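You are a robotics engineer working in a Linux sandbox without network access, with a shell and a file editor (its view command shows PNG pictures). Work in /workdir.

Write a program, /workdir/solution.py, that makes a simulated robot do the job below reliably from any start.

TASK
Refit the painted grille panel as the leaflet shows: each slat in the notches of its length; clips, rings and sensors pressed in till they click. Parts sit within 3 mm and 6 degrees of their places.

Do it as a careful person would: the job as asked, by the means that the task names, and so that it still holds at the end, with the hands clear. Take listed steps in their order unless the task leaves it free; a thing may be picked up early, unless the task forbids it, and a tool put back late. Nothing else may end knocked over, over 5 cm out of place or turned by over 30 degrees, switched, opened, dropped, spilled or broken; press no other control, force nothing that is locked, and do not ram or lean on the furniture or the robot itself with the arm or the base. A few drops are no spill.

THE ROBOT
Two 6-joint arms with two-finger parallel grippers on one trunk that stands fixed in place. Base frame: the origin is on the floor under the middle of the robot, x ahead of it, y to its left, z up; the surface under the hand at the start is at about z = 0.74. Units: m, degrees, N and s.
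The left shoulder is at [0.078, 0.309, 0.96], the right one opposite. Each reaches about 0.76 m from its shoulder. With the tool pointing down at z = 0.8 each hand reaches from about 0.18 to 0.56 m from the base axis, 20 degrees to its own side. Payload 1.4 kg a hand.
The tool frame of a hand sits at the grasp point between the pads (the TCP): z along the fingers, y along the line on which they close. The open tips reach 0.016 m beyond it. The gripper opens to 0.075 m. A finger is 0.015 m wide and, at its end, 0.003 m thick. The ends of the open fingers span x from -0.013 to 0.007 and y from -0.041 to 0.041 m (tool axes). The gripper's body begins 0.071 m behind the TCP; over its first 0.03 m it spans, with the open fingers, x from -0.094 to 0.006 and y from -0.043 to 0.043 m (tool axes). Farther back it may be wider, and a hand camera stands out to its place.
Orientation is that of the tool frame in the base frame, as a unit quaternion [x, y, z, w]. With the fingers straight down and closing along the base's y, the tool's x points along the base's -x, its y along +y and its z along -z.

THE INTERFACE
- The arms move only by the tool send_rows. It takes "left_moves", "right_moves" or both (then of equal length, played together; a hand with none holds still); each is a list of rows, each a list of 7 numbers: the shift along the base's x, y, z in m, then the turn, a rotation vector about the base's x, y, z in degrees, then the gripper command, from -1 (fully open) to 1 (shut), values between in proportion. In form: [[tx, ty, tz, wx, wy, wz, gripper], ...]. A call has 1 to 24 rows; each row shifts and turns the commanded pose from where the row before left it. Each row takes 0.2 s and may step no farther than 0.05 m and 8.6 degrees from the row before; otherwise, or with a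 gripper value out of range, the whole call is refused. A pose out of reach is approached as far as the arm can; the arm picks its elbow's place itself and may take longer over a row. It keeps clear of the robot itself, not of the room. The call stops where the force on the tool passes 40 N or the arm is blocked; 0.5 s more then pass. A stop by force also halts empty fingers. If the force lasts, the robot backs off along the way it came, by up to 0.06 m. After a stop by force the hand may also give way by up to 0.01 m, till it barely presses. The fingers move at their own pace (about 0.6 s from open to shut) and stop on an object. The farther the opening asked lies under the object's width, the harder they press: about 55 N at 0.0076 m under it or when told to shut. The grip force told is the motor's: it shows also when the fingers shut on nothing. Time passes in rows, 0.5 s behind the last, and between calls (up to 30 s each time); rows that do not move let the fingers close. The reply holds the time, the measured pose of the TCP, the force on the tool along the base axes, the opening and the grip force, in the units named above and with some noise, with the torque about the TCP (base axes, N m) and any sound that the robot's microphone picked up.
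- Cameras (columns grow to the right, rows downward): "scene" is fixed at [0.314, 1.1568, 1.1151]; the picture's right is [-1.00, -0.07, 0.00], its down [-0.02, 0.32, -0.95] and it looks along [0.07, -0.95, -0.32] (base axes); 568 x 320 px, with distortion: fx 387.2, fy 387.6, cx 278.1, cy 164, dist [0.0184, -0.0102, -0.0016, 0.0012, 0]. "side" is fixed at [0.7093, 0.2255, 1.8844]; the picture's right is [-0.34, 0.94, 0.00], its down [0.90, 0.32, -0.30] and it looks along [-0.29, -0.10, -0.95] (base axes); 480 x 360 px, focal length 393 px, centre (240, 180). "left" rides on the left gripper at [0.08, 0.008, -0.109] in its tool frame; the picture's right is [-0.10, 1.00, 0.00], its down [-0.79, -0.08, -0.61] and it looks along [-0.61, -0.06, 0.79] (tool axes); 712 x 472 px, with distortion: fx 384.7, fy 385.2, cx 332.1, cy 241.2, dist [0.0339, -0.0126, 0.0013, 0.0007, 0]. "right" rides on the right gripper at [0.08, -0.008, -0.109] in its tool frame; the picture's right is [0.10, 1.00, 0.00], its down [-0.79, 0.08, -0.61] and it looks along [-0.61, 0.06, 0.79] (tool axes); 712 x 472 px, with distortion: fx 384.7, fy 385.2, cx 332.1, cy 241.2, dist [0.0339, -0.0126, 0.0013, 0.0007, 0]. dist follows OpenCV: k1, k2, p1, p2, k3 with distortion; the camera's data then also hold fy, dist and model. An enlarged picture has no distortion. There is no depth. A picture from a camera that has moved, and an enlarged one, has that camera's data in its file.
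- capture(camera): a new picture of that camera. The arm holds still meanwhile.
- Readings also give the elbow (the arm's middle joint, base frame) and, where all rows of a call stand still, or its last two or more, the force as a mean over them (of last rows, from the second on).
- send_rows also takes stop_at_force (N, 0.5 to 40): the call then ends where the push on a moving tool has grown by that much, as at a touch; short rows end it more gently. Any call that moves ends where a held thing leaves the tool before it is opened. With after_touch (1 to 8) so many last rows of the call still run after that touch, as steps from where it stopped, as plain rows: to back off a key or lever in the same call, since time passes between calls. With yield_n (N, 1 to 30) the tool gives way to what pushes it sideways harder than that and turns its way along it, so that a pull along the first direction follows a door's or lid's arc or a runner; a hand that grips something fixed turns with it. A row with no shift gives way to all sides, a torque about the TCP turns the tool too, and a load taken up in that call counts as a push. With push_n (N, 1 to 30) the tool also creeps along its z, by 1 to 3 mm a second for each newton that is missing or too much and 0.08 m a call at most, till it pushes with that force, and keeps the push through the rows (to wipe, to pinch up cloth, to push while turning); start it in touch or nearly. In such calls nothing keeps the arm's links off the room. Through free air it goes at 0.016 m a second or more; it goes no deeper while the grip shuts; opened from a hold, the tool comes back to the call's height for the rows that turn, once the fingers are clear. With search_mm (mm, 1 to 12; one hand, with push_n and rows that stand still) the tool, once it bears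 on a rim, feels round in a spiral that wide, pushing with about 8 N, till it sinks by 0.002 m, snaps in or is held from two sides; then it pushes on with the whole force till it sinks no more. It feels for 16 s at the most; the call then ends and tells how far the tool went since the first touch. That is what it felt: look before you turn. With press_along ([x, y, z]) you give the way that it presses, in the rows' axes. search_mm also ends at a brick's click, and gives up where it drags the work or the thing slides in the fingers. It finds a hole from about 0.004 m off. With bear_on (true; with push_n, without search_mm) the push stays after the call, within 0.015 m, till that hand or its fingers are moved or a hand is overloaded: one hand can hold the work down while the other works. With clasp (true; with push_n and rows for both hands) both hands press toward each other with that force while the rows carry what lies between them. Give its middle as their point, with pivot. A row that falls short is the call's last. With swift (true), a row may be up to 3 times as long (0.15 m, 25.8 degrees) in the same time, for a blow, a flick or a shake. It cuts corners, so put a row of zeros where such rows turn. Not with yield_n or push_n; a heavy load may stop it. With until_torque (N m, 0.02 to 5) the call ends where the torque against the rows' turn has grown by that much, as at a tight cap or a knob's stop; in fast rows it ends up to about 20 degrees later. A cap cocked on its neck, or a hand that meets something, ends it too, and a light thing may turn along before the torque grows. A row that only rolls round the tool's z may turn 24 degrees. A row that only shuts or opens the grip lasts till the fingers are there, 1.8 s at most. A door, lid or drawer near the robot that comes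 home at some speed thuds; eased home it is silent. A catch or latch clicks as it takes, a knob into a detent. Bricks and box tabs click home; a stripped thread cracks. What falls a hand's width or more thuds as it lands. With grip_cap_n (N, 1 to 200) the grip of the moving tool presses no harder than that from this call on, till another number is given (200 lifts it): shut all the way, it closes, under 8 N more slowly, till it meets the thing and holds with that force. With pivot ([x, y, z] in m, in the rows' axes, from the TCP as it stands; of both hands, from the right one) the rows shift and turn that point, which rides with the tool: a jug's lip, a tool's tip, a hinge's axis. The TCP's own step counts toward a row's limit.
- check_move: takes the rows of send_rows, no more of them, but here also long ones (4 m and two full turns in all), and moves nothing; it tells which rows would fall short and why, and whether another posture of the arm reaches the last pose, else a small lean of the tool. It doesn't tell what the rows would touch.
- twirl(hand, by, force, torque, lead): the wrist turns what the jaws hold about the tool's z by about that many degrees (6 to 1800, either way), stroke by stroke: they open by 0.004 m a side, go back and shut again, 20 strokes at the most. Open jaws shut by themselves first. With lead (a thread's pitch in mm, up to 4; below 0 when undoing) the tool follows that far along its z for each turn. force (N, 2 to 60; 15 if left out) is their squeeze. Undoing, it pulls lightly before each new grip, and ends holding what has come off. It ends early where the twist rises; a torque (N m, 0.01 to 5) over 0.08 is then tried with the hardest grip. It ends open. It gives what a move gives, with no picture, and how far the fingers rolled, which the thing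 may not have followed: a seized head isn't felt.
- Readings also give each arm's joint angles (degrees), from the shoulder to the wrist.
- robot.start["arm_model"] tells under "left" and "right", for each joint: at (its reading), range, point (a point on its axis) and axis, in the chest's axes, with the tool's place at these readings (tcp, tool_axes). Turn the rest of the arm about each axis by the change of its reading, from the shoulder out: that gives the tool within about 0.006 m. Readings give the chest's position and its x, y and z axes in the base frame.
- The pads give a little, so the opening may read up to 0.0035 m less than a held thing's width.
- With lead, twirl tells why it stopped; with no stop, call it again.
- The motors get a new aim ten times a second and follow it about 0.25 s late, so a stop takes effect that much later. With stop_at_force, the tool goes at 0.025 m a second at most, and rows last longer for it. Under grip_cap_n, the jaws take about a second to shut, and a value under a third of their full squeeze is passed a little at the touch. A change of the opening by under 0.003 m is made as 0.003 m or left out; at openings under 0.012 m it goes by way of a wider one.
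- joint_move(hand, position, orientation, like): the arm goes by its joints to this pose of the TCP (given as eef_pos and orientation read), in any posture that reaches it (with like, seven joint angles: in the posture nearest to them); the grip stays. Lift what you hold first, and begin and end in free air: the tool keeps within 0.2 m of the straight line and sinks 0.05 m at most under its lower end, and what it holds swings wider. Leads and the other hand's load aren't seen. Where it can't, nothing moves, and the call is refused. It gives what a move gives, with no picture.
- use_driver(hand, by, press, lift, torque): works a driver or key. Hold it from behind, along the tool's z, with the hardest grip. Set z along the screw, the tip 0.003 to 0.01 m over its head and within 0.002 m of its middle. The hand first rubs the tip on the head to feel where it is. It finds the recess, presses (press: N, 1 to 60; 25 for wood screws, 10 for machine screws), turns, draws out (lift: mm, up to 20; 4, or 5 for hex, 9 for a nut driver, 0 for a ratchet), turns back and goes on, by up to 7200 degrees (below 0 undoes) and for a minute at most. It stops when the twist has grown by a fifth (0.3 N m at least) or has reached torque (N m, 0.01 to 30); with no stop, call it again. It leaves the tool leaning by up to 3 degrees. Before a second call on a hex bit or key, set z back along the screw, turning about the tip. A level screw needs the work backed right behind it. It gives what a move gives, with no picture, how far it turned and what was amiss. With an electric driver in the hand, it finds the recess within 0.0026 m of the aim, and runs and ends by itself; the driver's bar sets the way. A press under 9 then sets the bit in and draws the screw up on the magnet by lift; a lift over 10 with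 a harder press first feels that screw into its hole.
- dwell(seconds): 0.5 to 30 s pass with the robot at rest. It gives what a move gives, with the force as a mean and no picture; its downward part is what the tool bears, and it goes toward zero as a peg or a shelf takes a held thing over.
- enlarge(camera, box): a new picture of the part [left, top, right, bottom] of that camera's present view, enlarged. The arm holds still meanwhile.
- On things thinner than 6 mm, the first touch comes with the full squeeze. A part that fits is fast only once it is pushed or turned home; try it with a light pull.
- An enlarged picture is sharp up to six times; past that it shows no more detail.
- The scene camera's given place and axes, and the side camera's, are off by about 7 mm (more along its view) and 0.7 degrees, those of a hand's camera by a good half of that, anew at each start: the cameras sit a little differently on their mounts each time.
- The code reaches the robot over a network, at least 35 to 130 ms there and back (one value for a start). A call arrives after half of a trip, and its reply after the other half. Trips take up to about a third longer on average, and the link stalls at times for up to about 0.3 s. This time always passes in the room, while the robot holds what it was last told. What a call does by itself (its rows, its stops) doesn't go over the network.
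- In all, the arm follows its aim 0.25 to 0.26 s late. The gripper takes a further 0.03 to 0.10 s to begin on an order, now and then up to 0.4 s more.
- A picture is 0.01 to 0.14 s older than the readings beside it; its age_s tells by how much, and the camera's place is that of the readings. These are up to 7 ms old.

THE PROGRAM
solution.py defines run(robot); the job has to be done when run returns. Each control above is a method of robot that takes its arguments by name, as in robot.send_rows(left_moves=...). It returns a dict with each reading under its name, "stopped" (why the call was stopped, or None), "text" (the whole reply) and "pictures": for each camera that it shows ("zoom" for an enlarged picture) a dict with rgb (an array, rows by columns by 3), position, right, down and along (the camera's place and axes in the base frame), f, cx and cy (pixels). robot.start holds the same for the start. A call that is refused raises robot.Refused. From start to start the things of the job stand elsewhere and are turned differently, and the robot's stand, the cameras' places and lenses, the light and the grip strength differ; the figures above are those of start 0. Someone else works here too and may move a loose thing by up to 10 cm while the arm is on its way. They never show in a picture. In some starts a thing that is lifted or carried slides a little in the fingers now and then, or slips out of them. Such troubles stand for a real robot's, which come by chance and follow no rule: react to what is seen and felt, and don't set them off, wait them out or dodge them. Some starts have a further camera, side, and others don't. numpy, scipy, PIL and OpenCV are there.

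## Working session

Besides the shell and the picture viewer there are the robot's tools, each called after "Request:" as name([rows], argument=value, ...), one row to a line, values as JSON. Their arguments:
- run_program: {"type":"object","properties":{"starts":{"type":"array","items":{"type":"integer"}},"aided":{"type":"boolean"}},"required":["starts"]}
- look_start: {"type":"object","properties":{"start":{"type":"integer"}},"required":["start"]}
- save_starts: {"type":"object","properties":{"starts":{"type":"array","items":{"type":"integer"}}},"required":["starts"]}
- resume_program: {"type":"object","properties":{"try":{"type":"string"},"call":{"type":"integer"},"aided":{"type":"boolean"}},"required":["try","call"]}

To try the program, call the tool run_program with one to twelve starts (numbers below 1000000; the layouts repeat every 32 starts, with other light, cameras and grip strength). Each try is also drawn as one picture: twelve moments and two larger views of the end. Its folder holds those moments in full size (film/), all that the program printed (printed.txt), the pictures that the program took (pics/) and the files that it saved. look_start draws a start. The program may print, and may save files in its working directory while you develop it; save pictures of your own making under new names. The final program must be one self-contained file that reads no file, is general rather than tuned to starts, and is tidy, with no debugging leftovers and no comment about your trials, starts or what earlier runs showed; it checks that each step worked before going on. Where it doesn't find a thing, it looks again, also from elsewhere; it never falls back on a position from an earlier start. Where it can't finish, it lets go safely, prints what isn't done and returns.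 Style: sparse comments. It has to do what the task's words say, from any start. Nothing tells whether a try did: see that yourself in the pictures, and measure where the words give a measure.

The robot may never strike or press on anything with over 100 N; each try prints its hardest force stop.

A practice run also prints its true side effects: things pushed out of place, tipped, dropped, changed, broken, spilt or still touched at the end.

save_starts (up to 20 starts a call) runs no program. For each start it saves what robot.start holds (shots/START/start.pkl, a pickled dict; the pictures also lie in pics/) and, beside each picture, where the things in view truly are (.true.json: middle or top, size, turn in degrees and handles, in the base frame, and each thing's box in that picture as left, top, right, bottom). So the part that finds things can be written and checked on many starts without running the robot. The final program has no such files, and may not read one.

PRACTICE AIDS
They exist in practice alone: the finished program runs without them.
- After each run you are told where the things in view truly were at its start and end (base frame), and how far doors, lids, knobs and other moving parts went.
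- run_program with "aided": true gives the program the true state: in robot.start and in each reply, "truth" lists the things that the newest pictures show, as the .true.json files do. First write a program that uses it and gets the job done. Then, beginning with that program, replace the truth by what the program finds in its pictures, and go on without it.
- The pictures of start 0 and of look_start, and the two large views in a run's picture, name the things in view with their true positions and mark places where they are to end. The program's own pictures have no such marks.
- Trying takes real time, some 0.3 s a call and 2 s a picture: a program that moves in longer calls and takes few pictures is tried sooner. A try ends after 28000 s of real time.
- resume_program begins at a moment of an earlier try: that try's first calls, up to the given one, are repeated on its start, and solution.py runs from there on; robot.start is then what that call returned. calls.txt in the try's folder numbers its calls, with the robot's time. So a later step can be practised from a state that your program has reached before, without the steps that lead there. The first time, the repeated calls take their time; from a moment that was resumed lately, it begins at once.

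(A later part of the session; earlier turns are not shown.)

```bash
cd /workdir; cat src/e_arm.py src/f_plan.py
```

```text
# ---------------------------------------------------------------- kinematics and its calibration

class Chain:
    """An arm's kinematics, for many poses at once. Angles: azimuth, shoulder, elbow, wrist pitch, wrist swing, roll."""

    def __init__(self, model, chest):
        joints = [k for k, (low, high) in enumerate(model["range"]) if high > low]
        points = apply(chest, np.array(model["point"])[joints])
        axes = unit(np.array(model["axis"])[joints] @ chest[:3, :3].T)
        tool = chest @ frame(model["tool_axes"], model["tcp"])
        wrist = points[5] + axes[5] * ((points[4] - points[5]) @ axes[5])
        self.base = np.r_[points[0, :2], points[1, 2]]
        self.offset = norm(points[1] - self.base)
        self.links = np.array([norm(points[2] - points[1]), norm(points[3] - points[2]), norm(wrist - points[3])])
        self.wrist = apply(inv(tool), wrist)
        at = self.angles(tool)[0]
        turned = self.pose(at + 0.01 * np.eye(6))
        signs = np.sign([gap(tool, T)[3:] @ axis for T, axis in zip(turned, axes)])
        spans = (np.array(model["range"])[joints] - np.array(model["at"])[joints, None]) * DEG
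        self.limits = np.sort(at[:, None] + signs[:, None] * spans, 1)

    def joints(self, q):
        """Where the elbow, the wrist's pitch joint and the wrist's middle are."""
        pitch = np.cumsum(q[..., 1:4], -1)
        out, up = self.offset + np.cumsum(self.links * np.sin(pitch), -1), np.cumsum(self.links * np.cos(pitch), -1)
        return self.base + np.stack([out * np.cos(q[..., :1]), out * np.sin(q[..., :1]), up], -1)

    def pose(self, q):
        T = turn(2, q[..., 0]) @ turn(1, q[..., 1:4].sum(-1)) @ turn(0, q[..., 4]) @ turn(2, q[..., 5])
        T[..., :3, 3] = self.joints(q)[..., 2, :] - T[..., :3, :3] @ self.wrist
        return T

    def angles(self, T):
        """The angles for poses, or for the nearest ones in reach, and by how much those fall short."""
        wrist = T[..., :3, 3] + T[..., :3, :3] @ self.wrist - self.base
        azimuth = np.arctan2(wrist[..., 1], wrist[..., 0])
        M = turn(2, -azimuth) @ T
        pitch = np.arctan2(M[..., 0, 2], M[..., 2, 2]) % (2 * np.pi)
        upper, fore, last = self.links
        out = np.hypot(wrist[..., 0], wrist[..., 1]) - self.offset - last * np.sin(pitch)
        up = wrist[..., 2] - last * np.cos(pitch)
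        longest = np.sqrt(upper ** 2 + fore ** 2 + 2 * upper * fore * np.cos(4 * DEG))
        length = np.minimum(np.hypot(out, up), longest)
        elbow = np.arccos(np.clip((length ** 2 - upper ** 2 - fore ** 2) / (2 * upper * fore), -1, 1))
        shoulder = np.arctan2(out, up) - np.arctan2(fore * np.sin(elbow), upper + fore * np.cos(elbow))
        swing, roll = -np.arcsin(np.clip(M[..., 1, 2], -1, 1)), np.arctan2(M[..., 1, 0], M[..., 1, 1])
        return np.stack([azimuth, shoulder, elbow, pitch - shoulder - elbow, swing, roll], -1), np.hypot(out, up) - length

    def slack(self, q):
        """How far the joint that is nearest to its limit is from it; a straight elbow counts as a limit."""
        return np.minimum(np.minimum(q - self.limits[:, 0], self.limits[:, 1] - q).min(-1), q[..., 2] - 10 * DEG)


UNMODELLED = np.diag([(0.7 * MM) ** 2] * 3 + [(0.13 * DEG) ** 2] * 3)


def weight_moments(q):
    lean = np.sin(np.cumsum(q[..., 1:4], -1)) * (0.76, 0.47, 0.15)
    return np.cumsum(lean[..., ::-1], -1)[..., ::-1]


class Calibration:
    """Where the panel stands, and each arm's joint offsets, sag and camera mount, fitted to all views of the panel."""

    def __init__(self, chains):
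        self.chains = chains
        self.slots = {side: slice(6 + 15 * k, 21 + 15 * k) for k, side in enumerate(chains)}
        self.mounts = {}
        self.views = []
        self.prior = np.r_[0.5, 0.15, 0.77, 0, 0, 0, np.zeros(30)]
        arm = np.r_[[2 * DEG] * 6, [0.8 * DEG] * 3, [0.7 * MM] * 3, [0.25 * DEG] * 3]
        self.sigma = np.r_[0.3, 0.3, 3 * MM, 0.1 * DEG, 0.1 * DEG, 20 * DEG, arm, arm]
        self.values = self.prior.copy()
        self.spread = np.diag(self.sigma)

    def panel(self, values=None):
        return nudge(np.eye(4), (self.values if values is None else values)[:6])

    def mount(self, side, values=None):
        """The camera's pose in the tool frame. It is only turned about the fingertips, which so stay where they are seen."""
        own = (self.values if values is None else values)[self.slots[side]]
        return moved(self.mounts[side], np.r_[0, 0, 0, own[12:]], 15 * MM * UP)

    def offsets(self, side, q, values=None):
        own = (self.values if values is None else values)[self.slots[side]]
        result = np.zeros(q.shape) + own[:6]
        result[..., 1:4] += own[6:9] * weight_moments(q)
        return result

    def tool(self, side, q, values=None):
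        """The true pose in the world for angles as they are read."""
        own = (self.values if values is None else values)[self.slots[side]]
        return inv(self.panel(values)) @ self.chains[side].pose(q + self.offsets(side, q, values)) @ shift(*own[9:12])

    def angles(self, side, T):
        q, short = self.chains[side].angles(self.panel() @ T @ shift(*-self.values[self.slots[side]][9:12]))
        return q - self.offsets(side, q - self.offsets(side, q)), short

    def misses(self, values):
        result = np.zeros((len(self.views), 6))
        for side in self.mounts:
            own = [k for k, view in enumerate(self.views) if view[0] == side]
            if own:
                q, seen, weights = (np.array([self.views[k][column] for k in own]) for column in (1, 2, 3))
                model = self.tool(side, q, values) @ self.mount(side, values)
                result[own] = (weights @ gap(model, seen)[..., None])[..., 0]
        return result

    def add(self, side, q, camera, cov):
        self.views.append((side, q, camera, np.linalg.inv(np.linalg.cholesky(cov + UNMODELLED))))
        for attempt in range(3):
            misses = self.misses(self.values)
            trust = 1 / np.sqrt(1 + (misses ** 2).sum(1, keepdims=True) / (40 if attempt else 4000))
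            J = np.array([((self.misses(self.values + step) - misses) * trust).ravel() * 1e3 for step in np.diag(self.sigma) / 1e3]).T
            pull = J.T @ (misses * trust).ravel() + (self.values - self.prior) / self.sigma
            cov = np.linalg.inv(J.T @ J + np.eye(len(pull)))
            self.values = self.values - self.sigma * (cov @ pull)
        self.spread = self.sigma[:, None] * np.linalg.cholesky(cov)

    def doubt(self, side, q):
        """The covariance of the camera's pose as it is reckoned for these angles."""
        poses = np.array([self.tool(side, q, values) @ self.mount(side, values) for values in self.values + self.spread.T / 100])
        J = gap(self.tool(side, q) @ self.mount(side), poses) * 100
        return J.T @ J + UNMODELLED


# ---------------------------------------------------------------- an arm

OPEN = 75 * MM


class Trouble(Exception):
    """A step didn't go as planned."""


class Gone(Trouble):
    """A part is no longer where it was."""

    def __init__(self, part, why):
        super().__init__(f"a {part.kind.name} {why}")
        self.part = part


class Arm:
    """Moves in the world's frame. Rows always start from the pose as read, so each move also mends the last one's error."""

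    def __init__(self, robot, side, calibration):
        self.robot, self.side, self.calibration = robot, side, calibration
        self.chain = calibration.chains[side]
        self.take(robot.start)
        self.opening = self.width
        self.lens = robot.start["pictures"][side]
        self.nominal_mount = inv(self.read) @ camera_pose(self.lens)
        calibration.mounts[side] = self.nominal_mount
        self.error = np.zeros(6)
        self.clicked = False
        self.load, self.hold, self.origin = None, None, None
        self.failures = []

    def take(self, reply):
        self.read = pose(Rotation.from_quat(reply[self.side + "_orientation"]).as_matrix(), reply[self.side + "_eef_pos"])
        self.q = self.chain.angles(self.read)[0]
        self.width = reply[self.side + "_gripper_width"]
        self.force = np.array(reply[self.side + "_contact_force"])  # dev

    @property
    def mount(self):
        return self.calibration.mount(self.side)

    @property
    def tool(self):
        return nudge(self.calibration.tool(self.side, self.q), self.error)

    def send(self, steps, **options):
        """Plays steps (shift, turn) as rows. Returns why they were stopped, or None."""
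        grip = float(np.clip(1 - 2 * self.opening / OPEN, -1, 1))
        rows = [[*map(float, step[:3]), *map(float, step[3:] / DEG), grip] for step in np.asarray(steps, float)]
        for batch in batches(rows, 24):
            try:
                reply = self.robot.send_rows(**{self.side + "_moves": batch}, **options)
            except self.robot.Refused as refusal:
                raise Trouble(f"a move was refused: {refusal}")
            self.take(reply)
            self.clicked |= any(sound in str(reply.get("heard")) for sound in ("snap", "click"))
            if "heard" in reply:  # dev
                note("heard", reply["heard"])
            if self.load is not None:
                self.load.T = self.tool @ self.hold
                if self.width < 3 * MM or "left the tool" in str(reply["stopped"]):
                    part, self.load = self.load, None
                    raise Gone(part, "slipped out of the fingers")
            if reply["stopped"] or "out of reach" in reply["text"]:
                note("stopped", reply["stopped"])
                return reply["stopped"] or "out of reach"
        return None

    def readings(self, poses):
        return self.chain.pose(self.calibration.angles(self.side, np.array([nudge(T, -self.error) for T in poses]))[0])

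    def steps(self, legs, pace=35 * MM):
        """Steps along legs of poses, with a halt between one leg and the next."""
        steps, here = [], self.read
        for leg in legs:
            aims = np.concatenate([[here], self.readings(leg)])
            moves = gap(aims[:-1], aims[1:])
            times = np.r_[0, np.cumsum(np.maximum(np.linalg.norm(moves[:, :3], axis=1) / pace, np.linalg.norm(moves[:, 3:], axis=1) / (7 * DEG)) + 1e-6)]
            marks = np.interp(np.linspace(0, times[-1], int(np.ceil(times[-1])) + 1), times, np.arange(len(aims)))
            index = np.minimum(marks.astype(int), len(moves) - 1)
            aims = np.array([nudge(aims[k], (mark - k) * moves[k]) for k, mark in zip(index, marks)])
            steps += [np.zeros(6)] * bool(steps) + list(gap(aims[:-1], aims[1:]))
            here = aims[-1]
        return steps

    def move(self, *poses, pace=35 * MM, **options):
        return self.send(self.steps([[T] for T in poses], pace), **options)

    def trace(self, poses):
        """A row for each pose after the first, which stands for the present command. For moves in contact."""
        aims = self.readings(poses)
        return self.send(gap(aims[:-1], aims[1:]))

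    def press(self, force):
        self.send(np.zeros((4, 6)), push_n=force, press_along=[0, 0, -1])

    def settle(self, T, within=0.5 * MM, lever=0.06, tries=4):
        """Moves to T and mends what the joints' friction leaves over. An angle counts as its arc at lever."""
        for _ in range(tries):
            miss = gap(self.tool, T)
            if norm(miss[:3]) < within and norm(miss[3:]) * lever < within:
                break
            if self.move(T):
                raise Trouble("the hand was stopped on its way")

    def withdraw(self, T):
        """Moves out of contact to T. After a push the command lies deep under the hand, so this may take several moves."""
        for _ in range(4):
            if self.move(T, pace=10 * MM) == "out of reach" or norm(gap(self.tool, T)[:3]) < 4 * MM:
                break

    def grip(self, opening):
        self.opening = min(opening, OPEN)
        self.send([np.zeros(6)])

    def picture(self, box=None):
        if box is None:
            return self.robot.capture(camera=self.side)["pictures"][self.side]
        return self.robot.enlarge(camera=self.side, box=[float(edge) for edge in box])["pictures"]["zoom"]

    def view(self, picture):
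        view = View(picture, self.tool @ self.mount, [(hand_shape(self.width), inv(self.mount))])
        view.source = self.side, self.q
        return view

    def look(self):
        picture = self.picture()
        self.read = camera_pose(picture) @ inv(self.nominal_mount)
        self.q = self.chain.angles(self.read)[0]
        return self.view(picture)


# ---------------------------------------------------------------- keeping clear of things

class Relief:
    """How high everything stands over the table, in whole mm on a 1 mm grid, widened by each of MARGINS."""

    LOW, CELLS, MARGINS = np.array([-0.75, -0.9]), (1400, 1800), (0, 2, 5, 12)

    def __init__(self, placed, under=None):
        heights = np.zeros(self.CELLS, np.uint8) if under is None else under.maps[0].copy()
        for shape, T in placed:
            for corners, planes in zip(shape.corners, Scene([(shape, T)]).planes):
                cells = (apply(T, corners)[:, :2] - self.LOW) / MM
                low, high = np.clip([cells.min(0), cells.max(0) + 1], 0, self.CELLS).astype(int)
                x, y = (self.LOW[k] + (np.arange(low[k], high[k]) + 0.5) * MM for k in (0, 1))
                top, bottom = np.full((len(x), len(y)), 9.0), np.full((len(x), len(y)), -9.0)
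                for a, b, c, d in np.unique(planes, axis=0):
                    level = -(a * x[:, None] + b * y + d) / (c if abs(c) > 1e-6 else 1e-6)
                    top, bottom = (np.minimum(top, level), bottom) if c > -1e-6 else (top, np.maximum(bottom, level))
                patch = heights[low[0]:high[0], low[1]:high[1]]
                patch[:] = np.maximum(patch, np.clip((top - TABLE) / MM + 0.5, 0, 255) * (top > bottom))
        self.maps = np.array([cv2.dilate(heights, cv2.getStructuringElement(cv2.MORPH_ELLIPSE, (2 * m + 1,) * 2)) for m in self.MARGINS])

    def height(self, points, level=0):
        cell = np.clip((points[..., :2] - self.LOW) / MM, 0, np.array(self.CELLS) - 1).astype(np.int32)
        return self.maps[level, cell[..., 0], cell[..., 1]] * MM + TABLE

    def depth(self, poses, points, level, floor=TABLE):
        """How far points riding on each pose lie under the relief; those marked for it keep 5 mm more away."""
        wide = points[:, 3].astype(int)
        levels, result = np.maximum(level, 2 * wide), []
        for batch in batches(poses, 500):
            placed = apply(batch.astype(np.float32), points[:, :3])
            result.append((np.maximum(self.height(placed, levels), floor) + 5 * MM * wide - placed[..., 2]).max(1))
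        return np.concatenate(result + [[]])


def tool_turn(yaw, tilt=0.0, lean=0.0):
    """yaw: where the camera faces. tilt: the fingers point ahead, the camera dips. lean: they point aside."""
    return spin(yaw) @ turn(1, -tilt) @ turn(0, lean) @ turn(1, np.pi)


def strain(arm, poses):
    """What poses cost for being near the arm's limits; infinite beyond them."""
    q, short = arm.calibration.angles(arm.side, poses)
    slack = arm.chain.slack(q)
    return np.where((short > 0) | (slack < 3 * DEG), np.inf, 2 * np.maximum(1 - slack / (18 * DEG), 0) ** 2)


def route(arm, goal, points, relief, above=14 * MM):
    """Legs of poses that take the hand and its load to goal over everything in between, or None."""
    start = arm.tool
    ends = arm.calibration.angles(arm.side, np.array([start, goal]))[0]
    middle = ends.mean(0)
    tucked = np.r_[middle[0], 10 * DEG, 95 * DEG, 75 * DEG, 0, middle[5]]
    low, high = (arm.chain.limits + (5 * DEG, -5 * DEG)).T
    low[2] = 12 * DEG
    s = np.linspace(0, 1, 41)
    found = []
    for pull in (0, 0.4, 0.8):
        q = ends[0] + s[:, None] * (ends[1] - ends[0]) + pull * np.sin(np.pi * s)[:, None] * (tucked - middle)
        poses = arm.calibration.tool(arm.side, q)
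        poses[:, 2, 3] = np.interp(s, (0, 1), (start[2, 3], goal[2, 3]))
        lowest = poses[:, 2, 3].copy()
        for _ in range(3):
            poses[:, 2, 3] = arch(poses[:, 2, 3] + np.maximum(relief.depth(poses, points, 3, TALLEST) + above, 0))
            q = arm.calibration.angles(arm.side, poses)[0]
            poses = arm.calibration.tool(arm.side, np.clip(q, low, high))
        if relief.depth(poses, points, 2).max() < -above / 2:
            found.append(((poses[:, 2, 3] - lowest).max() + 0.1 * pull + 0.5 * np.maximum(low - q, q - high).max().clip(0), poses))
    if not found:
        return None
    poses = min(found, key=lambda item: item[0])[1]
    rises, sinks = norm(gap(start, poses[0])[:3]) > 3 * MM, norm(gap(goal, poses[-1])[:3]) > 3 * MM
    return [poses[:1]] * rises + [poses[1:] if sinks else [*poses[1:-1], goal]] + [[goal]] * sinks


def arch(heights):
    """The lowest curve over these heights that has no dip."""
    return np.minimum(np.maximum.accumulate(heights), np.maximum.accumulate(heights[::-1])[::-1])


def viewpoints(arm, targets, distance, points, relief):
    """Tool poses whose camera shows the targets just ahead of the fingertips, and what each costs."""
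    target = targets.mean(0)
    radial = heading(target - apply(inv(arm.calibration.panel()), arm.chain.base))
    yaw, tilt, farther = grid(radial + span(110 * DEG, 22 * DEG), np.arange(-30, 41, 10) * DEG, (0.75, 1)).T
    poses = tool_turn(yaw, tilt)
    rays = poses[:, :3, :3] @ arm.mount[:3, :3] @ unit((0, -0.27, 1))
    poses[:, :3, 3] = target - rays * (distance * farther)[:, None] - poses[:, :3, :3] @ arm.mount[:3, 3]
    cost = strain(arm, poses) + 12 * (1 + rays[:, 2]) + 4 * (1 - farther)
    cost += 0.3 * np.abs(arm.calibration.angles(arm.side, poses)[0] - arm.q).max(1)
    cost += 20 * (sharpness(arm.view(arm.lens), poses @ arm.mount, targets) == 0).mean(1)
    cost[relief.depth(poses, points, 3) > -12 * MM] = np.inf
    return poses, cost
```

```bash
cd /workdir; cat src/g_bench.py src/h_grasp.py
```

```text
# ---------------------------------------------------------------- what is known of the bench

class Bench:
    """The arms, and all that their cameras have shown."""

    def __init__(self, robot):
        chest = frame(robot.start["chest axes"], robot.start["chest position"])
        self.robot = robot
        self.calibration = Calibration({side: Chain(robot.start["arm_model"][side], chest) for side in ("left", "right")})
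        self.arms = [Arm(robot, side, self.calibration) for side in ("left", "right")]
        self.parts = []
        self.refuted = []
        self.parked = set()
        self.leaflet = None
        self.blocks = []
        self.fixed = None
        self.table = None
        self.surveyed = False
        self.greys = {arm.side: [] for arm in self.arms}

    def from_base(self, T):
        return inv(self.calibration.panel()) @ T

    def fixtures(self):
        unknown = (box_shape((570, 950), (-250, 600), (740, 900)), self.from_base(np.eye(4)))
        return [(PANEL, np.eye(4)), (STAND, self.from_base(np.eye(4))), unknown if self.leaflet is None else (LEAFLET, self.leaflet)] + self.blocks

    def placed(self, but=None):
        return [(part.shape, part.T) for part in self.parts if part is not but]

    def relief(self, but=None):
        if not self.surveyed:
            return Relief(self.fixtures() + [(box_shape((-750, 650), (-900, 900), (-30, 50)), np.eye(4))])
        if self.fixed is None:
            self.fixed = Relief(self.fixtures())
        return Relief(self.placed(but), self.fixed)

    def outline_of(self, arm):
        points = hand_points(arm.opening if arm.load is None else arm.width, arm.mount[:3, 3])
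        if arm.load is None:
            return points
        load = apply(arm.hold, arm.load.shape.points)
        return np.vstack([points, np.c_[load, np.zeros(len(load))]])

    def travel(self, arm, goal, opening=0.0):
        for other in self.arms:
            if other is not arm:
                self.park(other)
        self.parked.discard(arm.side)
        self.follow(arm, goal, opening)

    def follow(self, arm, goal, opening=0.0):
        relief = self.relief(arm.load)
        if arm.load is None:
            depth = relief.depth(arm.tool[None], self.outline_of(arm), 2)[0]
            if depth > -3 * MM:
                arm.withdraw(raised(arm.tool, depth + 12 * MM))
            arm.opening = opening
        for _ in range(3):
            legs = route(arm, goal, self.outline_of(arm), relief)
            if legs is None:
                break
            stopped = arm.send(arm.steps(legs))
            arm.error = np.zeros(6)
            miss = gap(arm.tool, goal)
            note("travel", arm.side, (goal[:3, 3] / MM).round(), "miss", (miss[:3] / MM).round(1), (miss[3:] / DEG).round(1), stopped)
            if norm(miss[:3]) < 15 * MM and norm(miss[3:]) < 6 * DEG:
                return
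            note("SHORT", stopped)
            if stopped not in (None, "out of reach"):
                arm.move(raised(arm.tool, 30 * MM))
        arm.failures.append(goal)
        raise Trouble("the hand finds no clear way")

    def park(self, arm):
        if arm.side not in self.parked:
            outward = np.sign(arm.chain.base[1])
            self.follow(arm, self.calibration.tool(arm.side, np.array([55 * outward, -5, 95, 85, 0, 0]) * DEG))
            self.parked.add(arm.side)

    def look(self, arm):
        view = arm.look()
        if arm.load is not None:
            arm.load.T = arm.tool @ arm.hold
        view.located = self.locate(arm, view)
        self.greys[arm.side] += filter(None, [view.table_grey()])
        view.grey = np.median(self.greys[arm.side][-9:] or [view.grey])
        return view

    def locate(self, arm, view):
        """Finds the panel in a view, which tells where the hand truly is and sharpens the calibration."""
        cov = self.calibration.doubt(arm.side, arm.q)
        doubt = np.sqrt(np.trace(cov[:3, :3])) + 0.3 * np.sqrt(np.trace(cov[3:, 3:]))
        start = np.eye(4)
        if doubt > 12 * MM:
            share, start = sight_panel(view, span(12 * DEG if self.calibration.views else np.pi, 3 * DEG))
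            note("paint", round(share, 2))
            if share < 0.12:
                return False
            start = refine([view], PANEL, start, 4 * cov, view.eye, self.placed(), ((16, 8), (12, 6)), np.eye(4)).T
            guesses = np.diag([3 * MM] * 3 + [0.7 * DEG] * 3) ** 2
        else:
            guesses = 2 * cov
        fit = pin_down([view], PANEL, start, 4 * cov, view.eye, self.placed(), 0.8, np.eye(4), guesses)
        note("locate", arm.side, "doubt", round(doubt / MM, 1), "score", round(fit.score, 2), fit.count, "off", (gap(view.T, inv(fit.T) @ view.T) / ([MM] * 3 + [DEG] * 3)).round(2))
        if fit.count < 40 or fit.score < 0.7:
            return False
        view.T = inv(fit.T) @ view.T
        self.calibration.add(arm.side, arm.q, view.T, fit.cov)
        arm.error = gap(self.calibration.tool(arm.side, arm.q), view.T @ inv(arm.mount))
        return True

    def view_of(self, targets, distance, arms=None, unlike=(), axis=(0, 0, 0)):
        """A view of some points by the arm that has the best one, from another side (of axis) than the views in unlike."""
        targets = np.reshape(targets, (-1, 3))
        relief, options = self.relief(), []
        across = np.eye(3) - np.outer(axis, axis)
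        for arm in arms or self.arms:
            poses, cost = viewpoints(arm, targets, distance, self.outline_of(arm), relief)
            cameras = poses @ arm.mount
            for view in unlike:
                turned = np.linalg.norm(gap(view.T, cameras)[:, 3:], axis=1)
                parallax = np.arccos(np.clip(unit((cameras[:, :3, 3] - targets.mean(0)) @ across) @ unit((view.eye - targets.mean(0)) @ across), -1, 1))
                cost = cost + 5 * np.maximum(1 - turned / (70 * DEG), 0) + 6 * np.maximum(1 - parallax / (35 * DEG), 0)
            options.append((cost.min() + 2 * (arm.side in self.parked), arm, poses[cost.argmin()]))
        cost, arm, T = min(options, key=lambda option: option[0])
        if not np.isfinite(cost):
            raise Trouble("no camera can be brought there")
        self.travel(arm, T)
        return self.look(arm)

    def measure_mounts(self):
        for arm in self.arms:
            picture = self.robot.start["pictures"][arm.side]
            for _ in range(3):
                mount, score = fit_fingers([View(picture, arm.nominal_mount)], arm.width)
                note("fingers", arm.side, round(score, 2), (gap(arm.nominal_mount, mount)[:3] / MM).round(1))
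                if score > 0.7:
                    self.calibration.mounts[arm.side] = mount
                    break
                arm.move(shift(0.03, 0, 0.01) @ arm.tool)
                picture = arm.picture()
            arm.grip(0)

    def find_panel(self):
        for x, y in ((0.48, 0.15), (0.48, 0.4), (0.48, -0.1), (0.33, 0.15), (0.6, 0.15)):
            view = self.view_of(self.from_base(shift(x, y, 0.76))[:3, 3], 0.38, self.arms[:1] if y > 0 else self.arms[1:])
            if view.located:
                return view
        raise Trouble("the panel can't be found")

    def sweep(self, known):
        """Tool poses for each arm which, with the known views, show the whole table within reach."""
        x, y = grid(np.arange(0.18, 0.8, 0.03), np.arange(-0.51, 0.79, 0.03)).T
        cells = self.from_base(shift(x, y, 0.75))[np.hypot(x - 0.06, np.abs(y) - 0.3) < 0.76, :3, 3]
        relief = self.relief()
        cells = cells[Relief(self.fixtures()).height(cells) < TABLE + 10 * MM]
        wanted = np.ones(len(cells)) - sum(sharpness(view, view.T[None], cells)[0] for view in known)
        azimuth, out, z, yaw, tilt = grid(span(66 * DEG, 11 * DEG), (0.26, 0.34, 0.42, 0.48), (-0.03, 0.03, 0.08), span(108 * DEG, 27 * DEG), span(15 * DEG, 15 * DEG)).T
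        options, gains = [], []
        for arm in self.arms:
            poses = self.from_base(shift(*arm.chain.base) @ spin(azimuth) @ shift(out, 0, z) @ tool_turn(yaw, tilt))
            poses = poses[strain(arm, poses) < 1]
            poses = poses[relief.depth(poses, self.outline_of(arm), 3) < -20 * MM]
            options += [(arm, T) for T in poses]
            sample = arm.view(arm.lens)
            gains += [sharpness(sample, batch @ arm.mount, cells) for batch in batches(poses, 200)]
        gains, chosen = np.vstack(gains), []
        while len(chosen) < 20:
            worth = np.minimum(gains, np.maximum(wanted, 0)) @ np.maximum(wanted, 0)
            if worth.max() < 2:
                break
            chosen.append(options[worth.argmax()])
            wanted = wanted - gains[worth.argmax()]
        return chosen

    def calibrate(self, arm):
        near = np.sign(self.from_base(shift(*arm.chain.base))[1, 3]) * (0.05 if arm.side == "left" else 0.14)
        views = []
        while sum(view.located for view in views) < 4 and len(views) < 8:
            views.append(self.view_of((0, near, 0), (0.33, 0.3, 0.24, 0.3)[len(views) % 4], [arm], views))
        return views

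    def look_ahead(self, arm):
        """Views of the far side of the table, till one shows the leaflet."""
        views = []
        for aside, tilt in ((0, 15), (0.05, 25), (-0.05, 8)):
            self.travel(arm, self.from_base(shift(0.42, self.calibration.values[1] + aside, 0.93) @ tool_turn(0, tilt * DEG)))
            views.append(self.look(arm))
            self.leaflet = find_leaflet(views[-1])
            if self.leaflet is not None:
                break
        return views

    def visit(self, arm, poses):
        views = []
        while poses:
            apart = np.abs(self.calibration.angles(arm.side, np.array(poses))[0] - arm.q).max(1)
            with contextlib.suppress(Trouble):
                self.travel(arm, poses.pop(apart.argmin()))
                views.append(self.look(arm))
        return views

    def survey(self):
        self.measure_mounts()
        self.scan([self.find_panel()] + self.calibrate(self.arms[0]) + self.look_ahead(self.arms[0]))
        sure = [part.middle[:2] for part in self.parts if part.score > 0.7]
        self.table = ConvexHull(np.vstack(sure + [PANEL.hull[:, :2]])).equations

    def scan(self, views, fallen=()):
        """Adds to some views till they show the whole table, and takes stock of what lies on it."""
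        stations = self.sweep(views)
        for arm in self.arms:
            if sum(side == arm.side for side, *_ in self.calibration.views) < 3:
                views += self.calibrate(arm)
            views += self.visit(arm, [T for owner, T in stations if owner is arm])
        for view in views:
            if not view.located:
                view.T = self.calibration.tool(*view.source) @ self.calibration.mount(view.source[0])
        corners = self.from_base(shift(*grid((0.15, 0.8), (-0.53, 0.8), [0]).T))[:, :2, 3]
        self.blocks, self.fixed = [], None
        evidence = Evidence(views, corners.min(0), corners.max(0), TABLE, self.fixtures())
        self.blocks = evidence.blocks()
        for part in self.parts:
            part.score *= 1 if part.astray else 0.6
        self.take_stock(find_parts(views, evidence, [family for family in FAMILIES if self.lacking(family)], self.fixtures(), fallen))
        self.surveyed = True
        keep("survey%d" % _REC.n, dict(views=[pack(v) for v in views], values=self.calibration.values, mounts=self.calibration.mounts))

    def lacking(self, family):
        return sum(len(kind.seats) for kind in family) - sum(part.kind in family and part.seat is not None for part in self.parts)

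    def loose(self, family):
        return [part for part in self.parts if part.kind in family and part.seat is None]

    def take_stock(self, found):
        """Adds newly seen parts, and keeps the surest of each family. What a close look has refuted counts for less."""
        for part in found:
            part.score *= 0.6 ** sum(other.kind.width == part.kind.width and overlap(part, other) > 0.6 for other in self.refuted)
        seated = [part for part in self.parts if part.seat is not None]
        loose = distinct(found + self.loose(KINDS))
        self.parts = seated + [part for family in FAMILIES for part in [part for part in loose if part.kind in family][:self.lacking(family)]]
        note("stock", [(part.kind.name[:9], round(float(part.score), 2), *(part.middle[:2] / MM).round().astype(int).tolist()) for part in self.loose(KINDS)])


# ---------------------------------------------------------------- choosing how to hold a part

TIP_CORNERS = np.array([(6.3, 0, 16), (-7.3, 0, 16)]) * MM
PADS = np.array([-0.5, 0, 12]) * MM
DETOUR = 9.0


@functools.lru_cache(None)
def grips(kind):
    """Ways to hold a part: the tool's poses in its frame, and what each costs. The steep ones suit a part that isn't upright."""
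    tilts = np.r_[np.arange(-54, 61, 3), -144, -132, -90, -72, 72, 90, 108, 120, 129, 135, 141, 147, 156] if kind.round else np.arange(-36, 55, 6)
    tilt, slide = grid(tilts * DEG, kind.slides).T
    G = tool_turn(0.0, tilt)
    across = -0.5 + 5.3 * np.sin(np.clip(1.8 * tilt, -np.pi / 2, np.pi / 2))
    G[:, 0, 3] = -slide - (G[:, 0, 0] * across + G[:, 0, 2] * 16) * MM
    G[:, 2, 3] = kind.floor - apply(G, TIP_CORNERS)[..., 2].min(1)
    steep = np.abs(tilt) > 65 * DEG
    G[steep, :3, 3] = (kind.floor + 4 * MM) * UP - G[steep, :3, :3] @ PADS
    return G, ((np.abs(tilt) - steep * np.pi / 2) / (40 * DEG)) ** 2 + np.abs(slide - kind.slides[0]) / (40 * MM) + 2.5 * (tilt < -25 * DEG)


def stances(kind, T, G, leans=(0,), twists=(0,)):
    """Tool poses that hold a part at T in each way G: from all its like sides, leaning and twisted by these degrees."""
    if kind.round and np.abs(T[..., 2, 2]).min() > 0.9:
        sides, leans, twists = np.arange(36) * 10, (0,), (0,)
    else:
        sides = (0, 180)
        T = T @ spin(np.arctan2(T[..., 2, 1], T[..., 2, 0])) if kind.round else T
    side, lean, twist = grid(sides, leans, twists).T * DEG
    poses = T[..., None, None, :, :] @ spin(side) @ G[:, None]
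    if lean.any() or twist.any():
        pads = shift(*np.moveaxis(apply(poses, PADS), -1, 0))
        level = pads @ spin(np.arctan2(poses[..., 1, 1], poses[..., 0, 1]))
        poses = level @ spin(twist) @ turn(1, lean) @ inv(level) @ poses
    return poses, np.abs(lean) / (5 * DEG) + np.minimum(np.abs(twist), 45 * DEG) / (6 * DEG)


def berth(arm, poses, opening, relief):
    """What it costs to have the hand at these poses; infinite where it can't be."""
    flat, points = poses.reshape(-1, 4, 4), hand_points(opening, arm.mount[:3, 3])
    cost = strain(arm, flat)
    for level, price in ((0, np.inf), (1, 4.0), (2, 1.0), (3, 0.2)):
        open_ = np.isfinite(cost)
        cost[open_] += np.where(relief.depth(flat[open_], points, level) > -0.8 * MM, price, 0)
    open_ = np.isfinite(cost)
    cost[open_] += 0.3 * strain(arm, shift(0, 0, 35 * MM) @ flat[open_])
    for T in arm.failures:
        cost += 3 * (np.linalg.norm(flat[:, :3, 3] - T[:3, 3], axis=1) < 50 * MM) * ((flat[:, :3, :3] * T[:3, :3]).sum((1, 2)) > 1 + 2 * np.cos(20 * DEG))
    return cost.reshape(poses.shape[:-2])


def best_of(cost, *others):
    """The least cost along the last axis, and what goes with it."""
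    k = tuple(np.indices(cost.shape[:-1])) + (cost.argmin(-1),)
    return cost[k], *(other[k] for other in others)


def takings(arm, kind, T, G, relief, loose=True):
    """For a part at T and each way G: the cost, pose and opening at which the arm takes it best."""
    options = []
    awry = np.r_[15, 30, 45, 70, 90] if kind.round else np.r_[15, 30, 45]
    for margin, leans, twists in ((6, span(32, 8), (0,)), (13, span(24, 12), np.r_[awry, -awry])) if loose else ((6, (0,), (0,)),):
        opening = min(kind.width + 2 * margin * MM, OPEN)
        poses, cost = stances(kind, T, G, leans, twists)
        tips = hand_points(opening, np.zeros(3))
        foot = apply(T, kind.shape.hull)[..., 2].min(-1)[..., None, None]
        rise = np.maximum(foot + 2.4 * MM - apply(poses, tips[tips[:, 2] > 15 * MM, :3])[..., 2].min(-1), 0)
        poses[..., 2, 3] += rise
        cost = cost + np.where(rise > 5 * MM, np.inf, rise / (2 * MM)) + berth(arm, poses, opening, relief) + (margin > 6)
        options.append((cost, poses, np.full(cost.shape, opening)))
    return best_of(*(np.concatenate(column, T.ndim - 1) for column in zip(*options)))


def puttings(arm, kind, T, G, relief, dips=(0,)):
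    """For each way G that a part is held: the cost and pose at which the arm puts it at T best, dipped by such degrees."""
    poses, cost = stances(kind, T, G, span(6, 2))
    poses = np.concatenate([poses @ shift(*PADS) @ turn(1, dip * DEG) @ shift(*-PADS) for dip in dips], -3)
    cost = np.concatenate([4 * cost + abs(dip) for dip in dips])
    return best_of(cost + berth(arm, poses, kind.width + 4 * MM, relief), poses)


def pushings(arm, part, relief):
    """The cost and pose at which the arm's fingertips bear best on a part's top, and their opening."""
    opening = 45 * MM if part.kind is RING else 0.0
    tilt = np.arange(-15, 36, 5) * DEG
    G = tool_turn(0.0, tilt)
    G[:, 0, 3] = -(G[:, 0, 0] * (-0.5 + np.clip(tilt / (2 * DEG), -5, 5)) + G[:, 0, 2] * 16) * MM
    G[:, 2, 3] = part.shape.hull[:, 2].max() - apply(G, TIP_CORNERS)[..., 2].min(1)
    poses = stances(part.kind, part.T, G)[0]
    cost = berth(arm, poses, opening, relief) + (tilt[:, None] / (15 * DEG)) ** 2
    return *best_of(cost.ravel(), poses.reshape(-1, 4, 4)), opening


def squared(kind, hold):
    """A part's pose in the tool frame once the pads have centred it and turned it square to them."""
    if kind.round:
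        R = turn_onto(hold[:3, 2], hold[:3, 2] * (1, 0, 1))
    else:
        R = turn_onto(hold[:3, 1], hold[:3, 1] * (0, 1, 0))
    hold = shift(*PADS) @ pose(R) @ shift(*-PADS) @ hold
    return shift(0, -hold[1, 3], 0) @ hold
```

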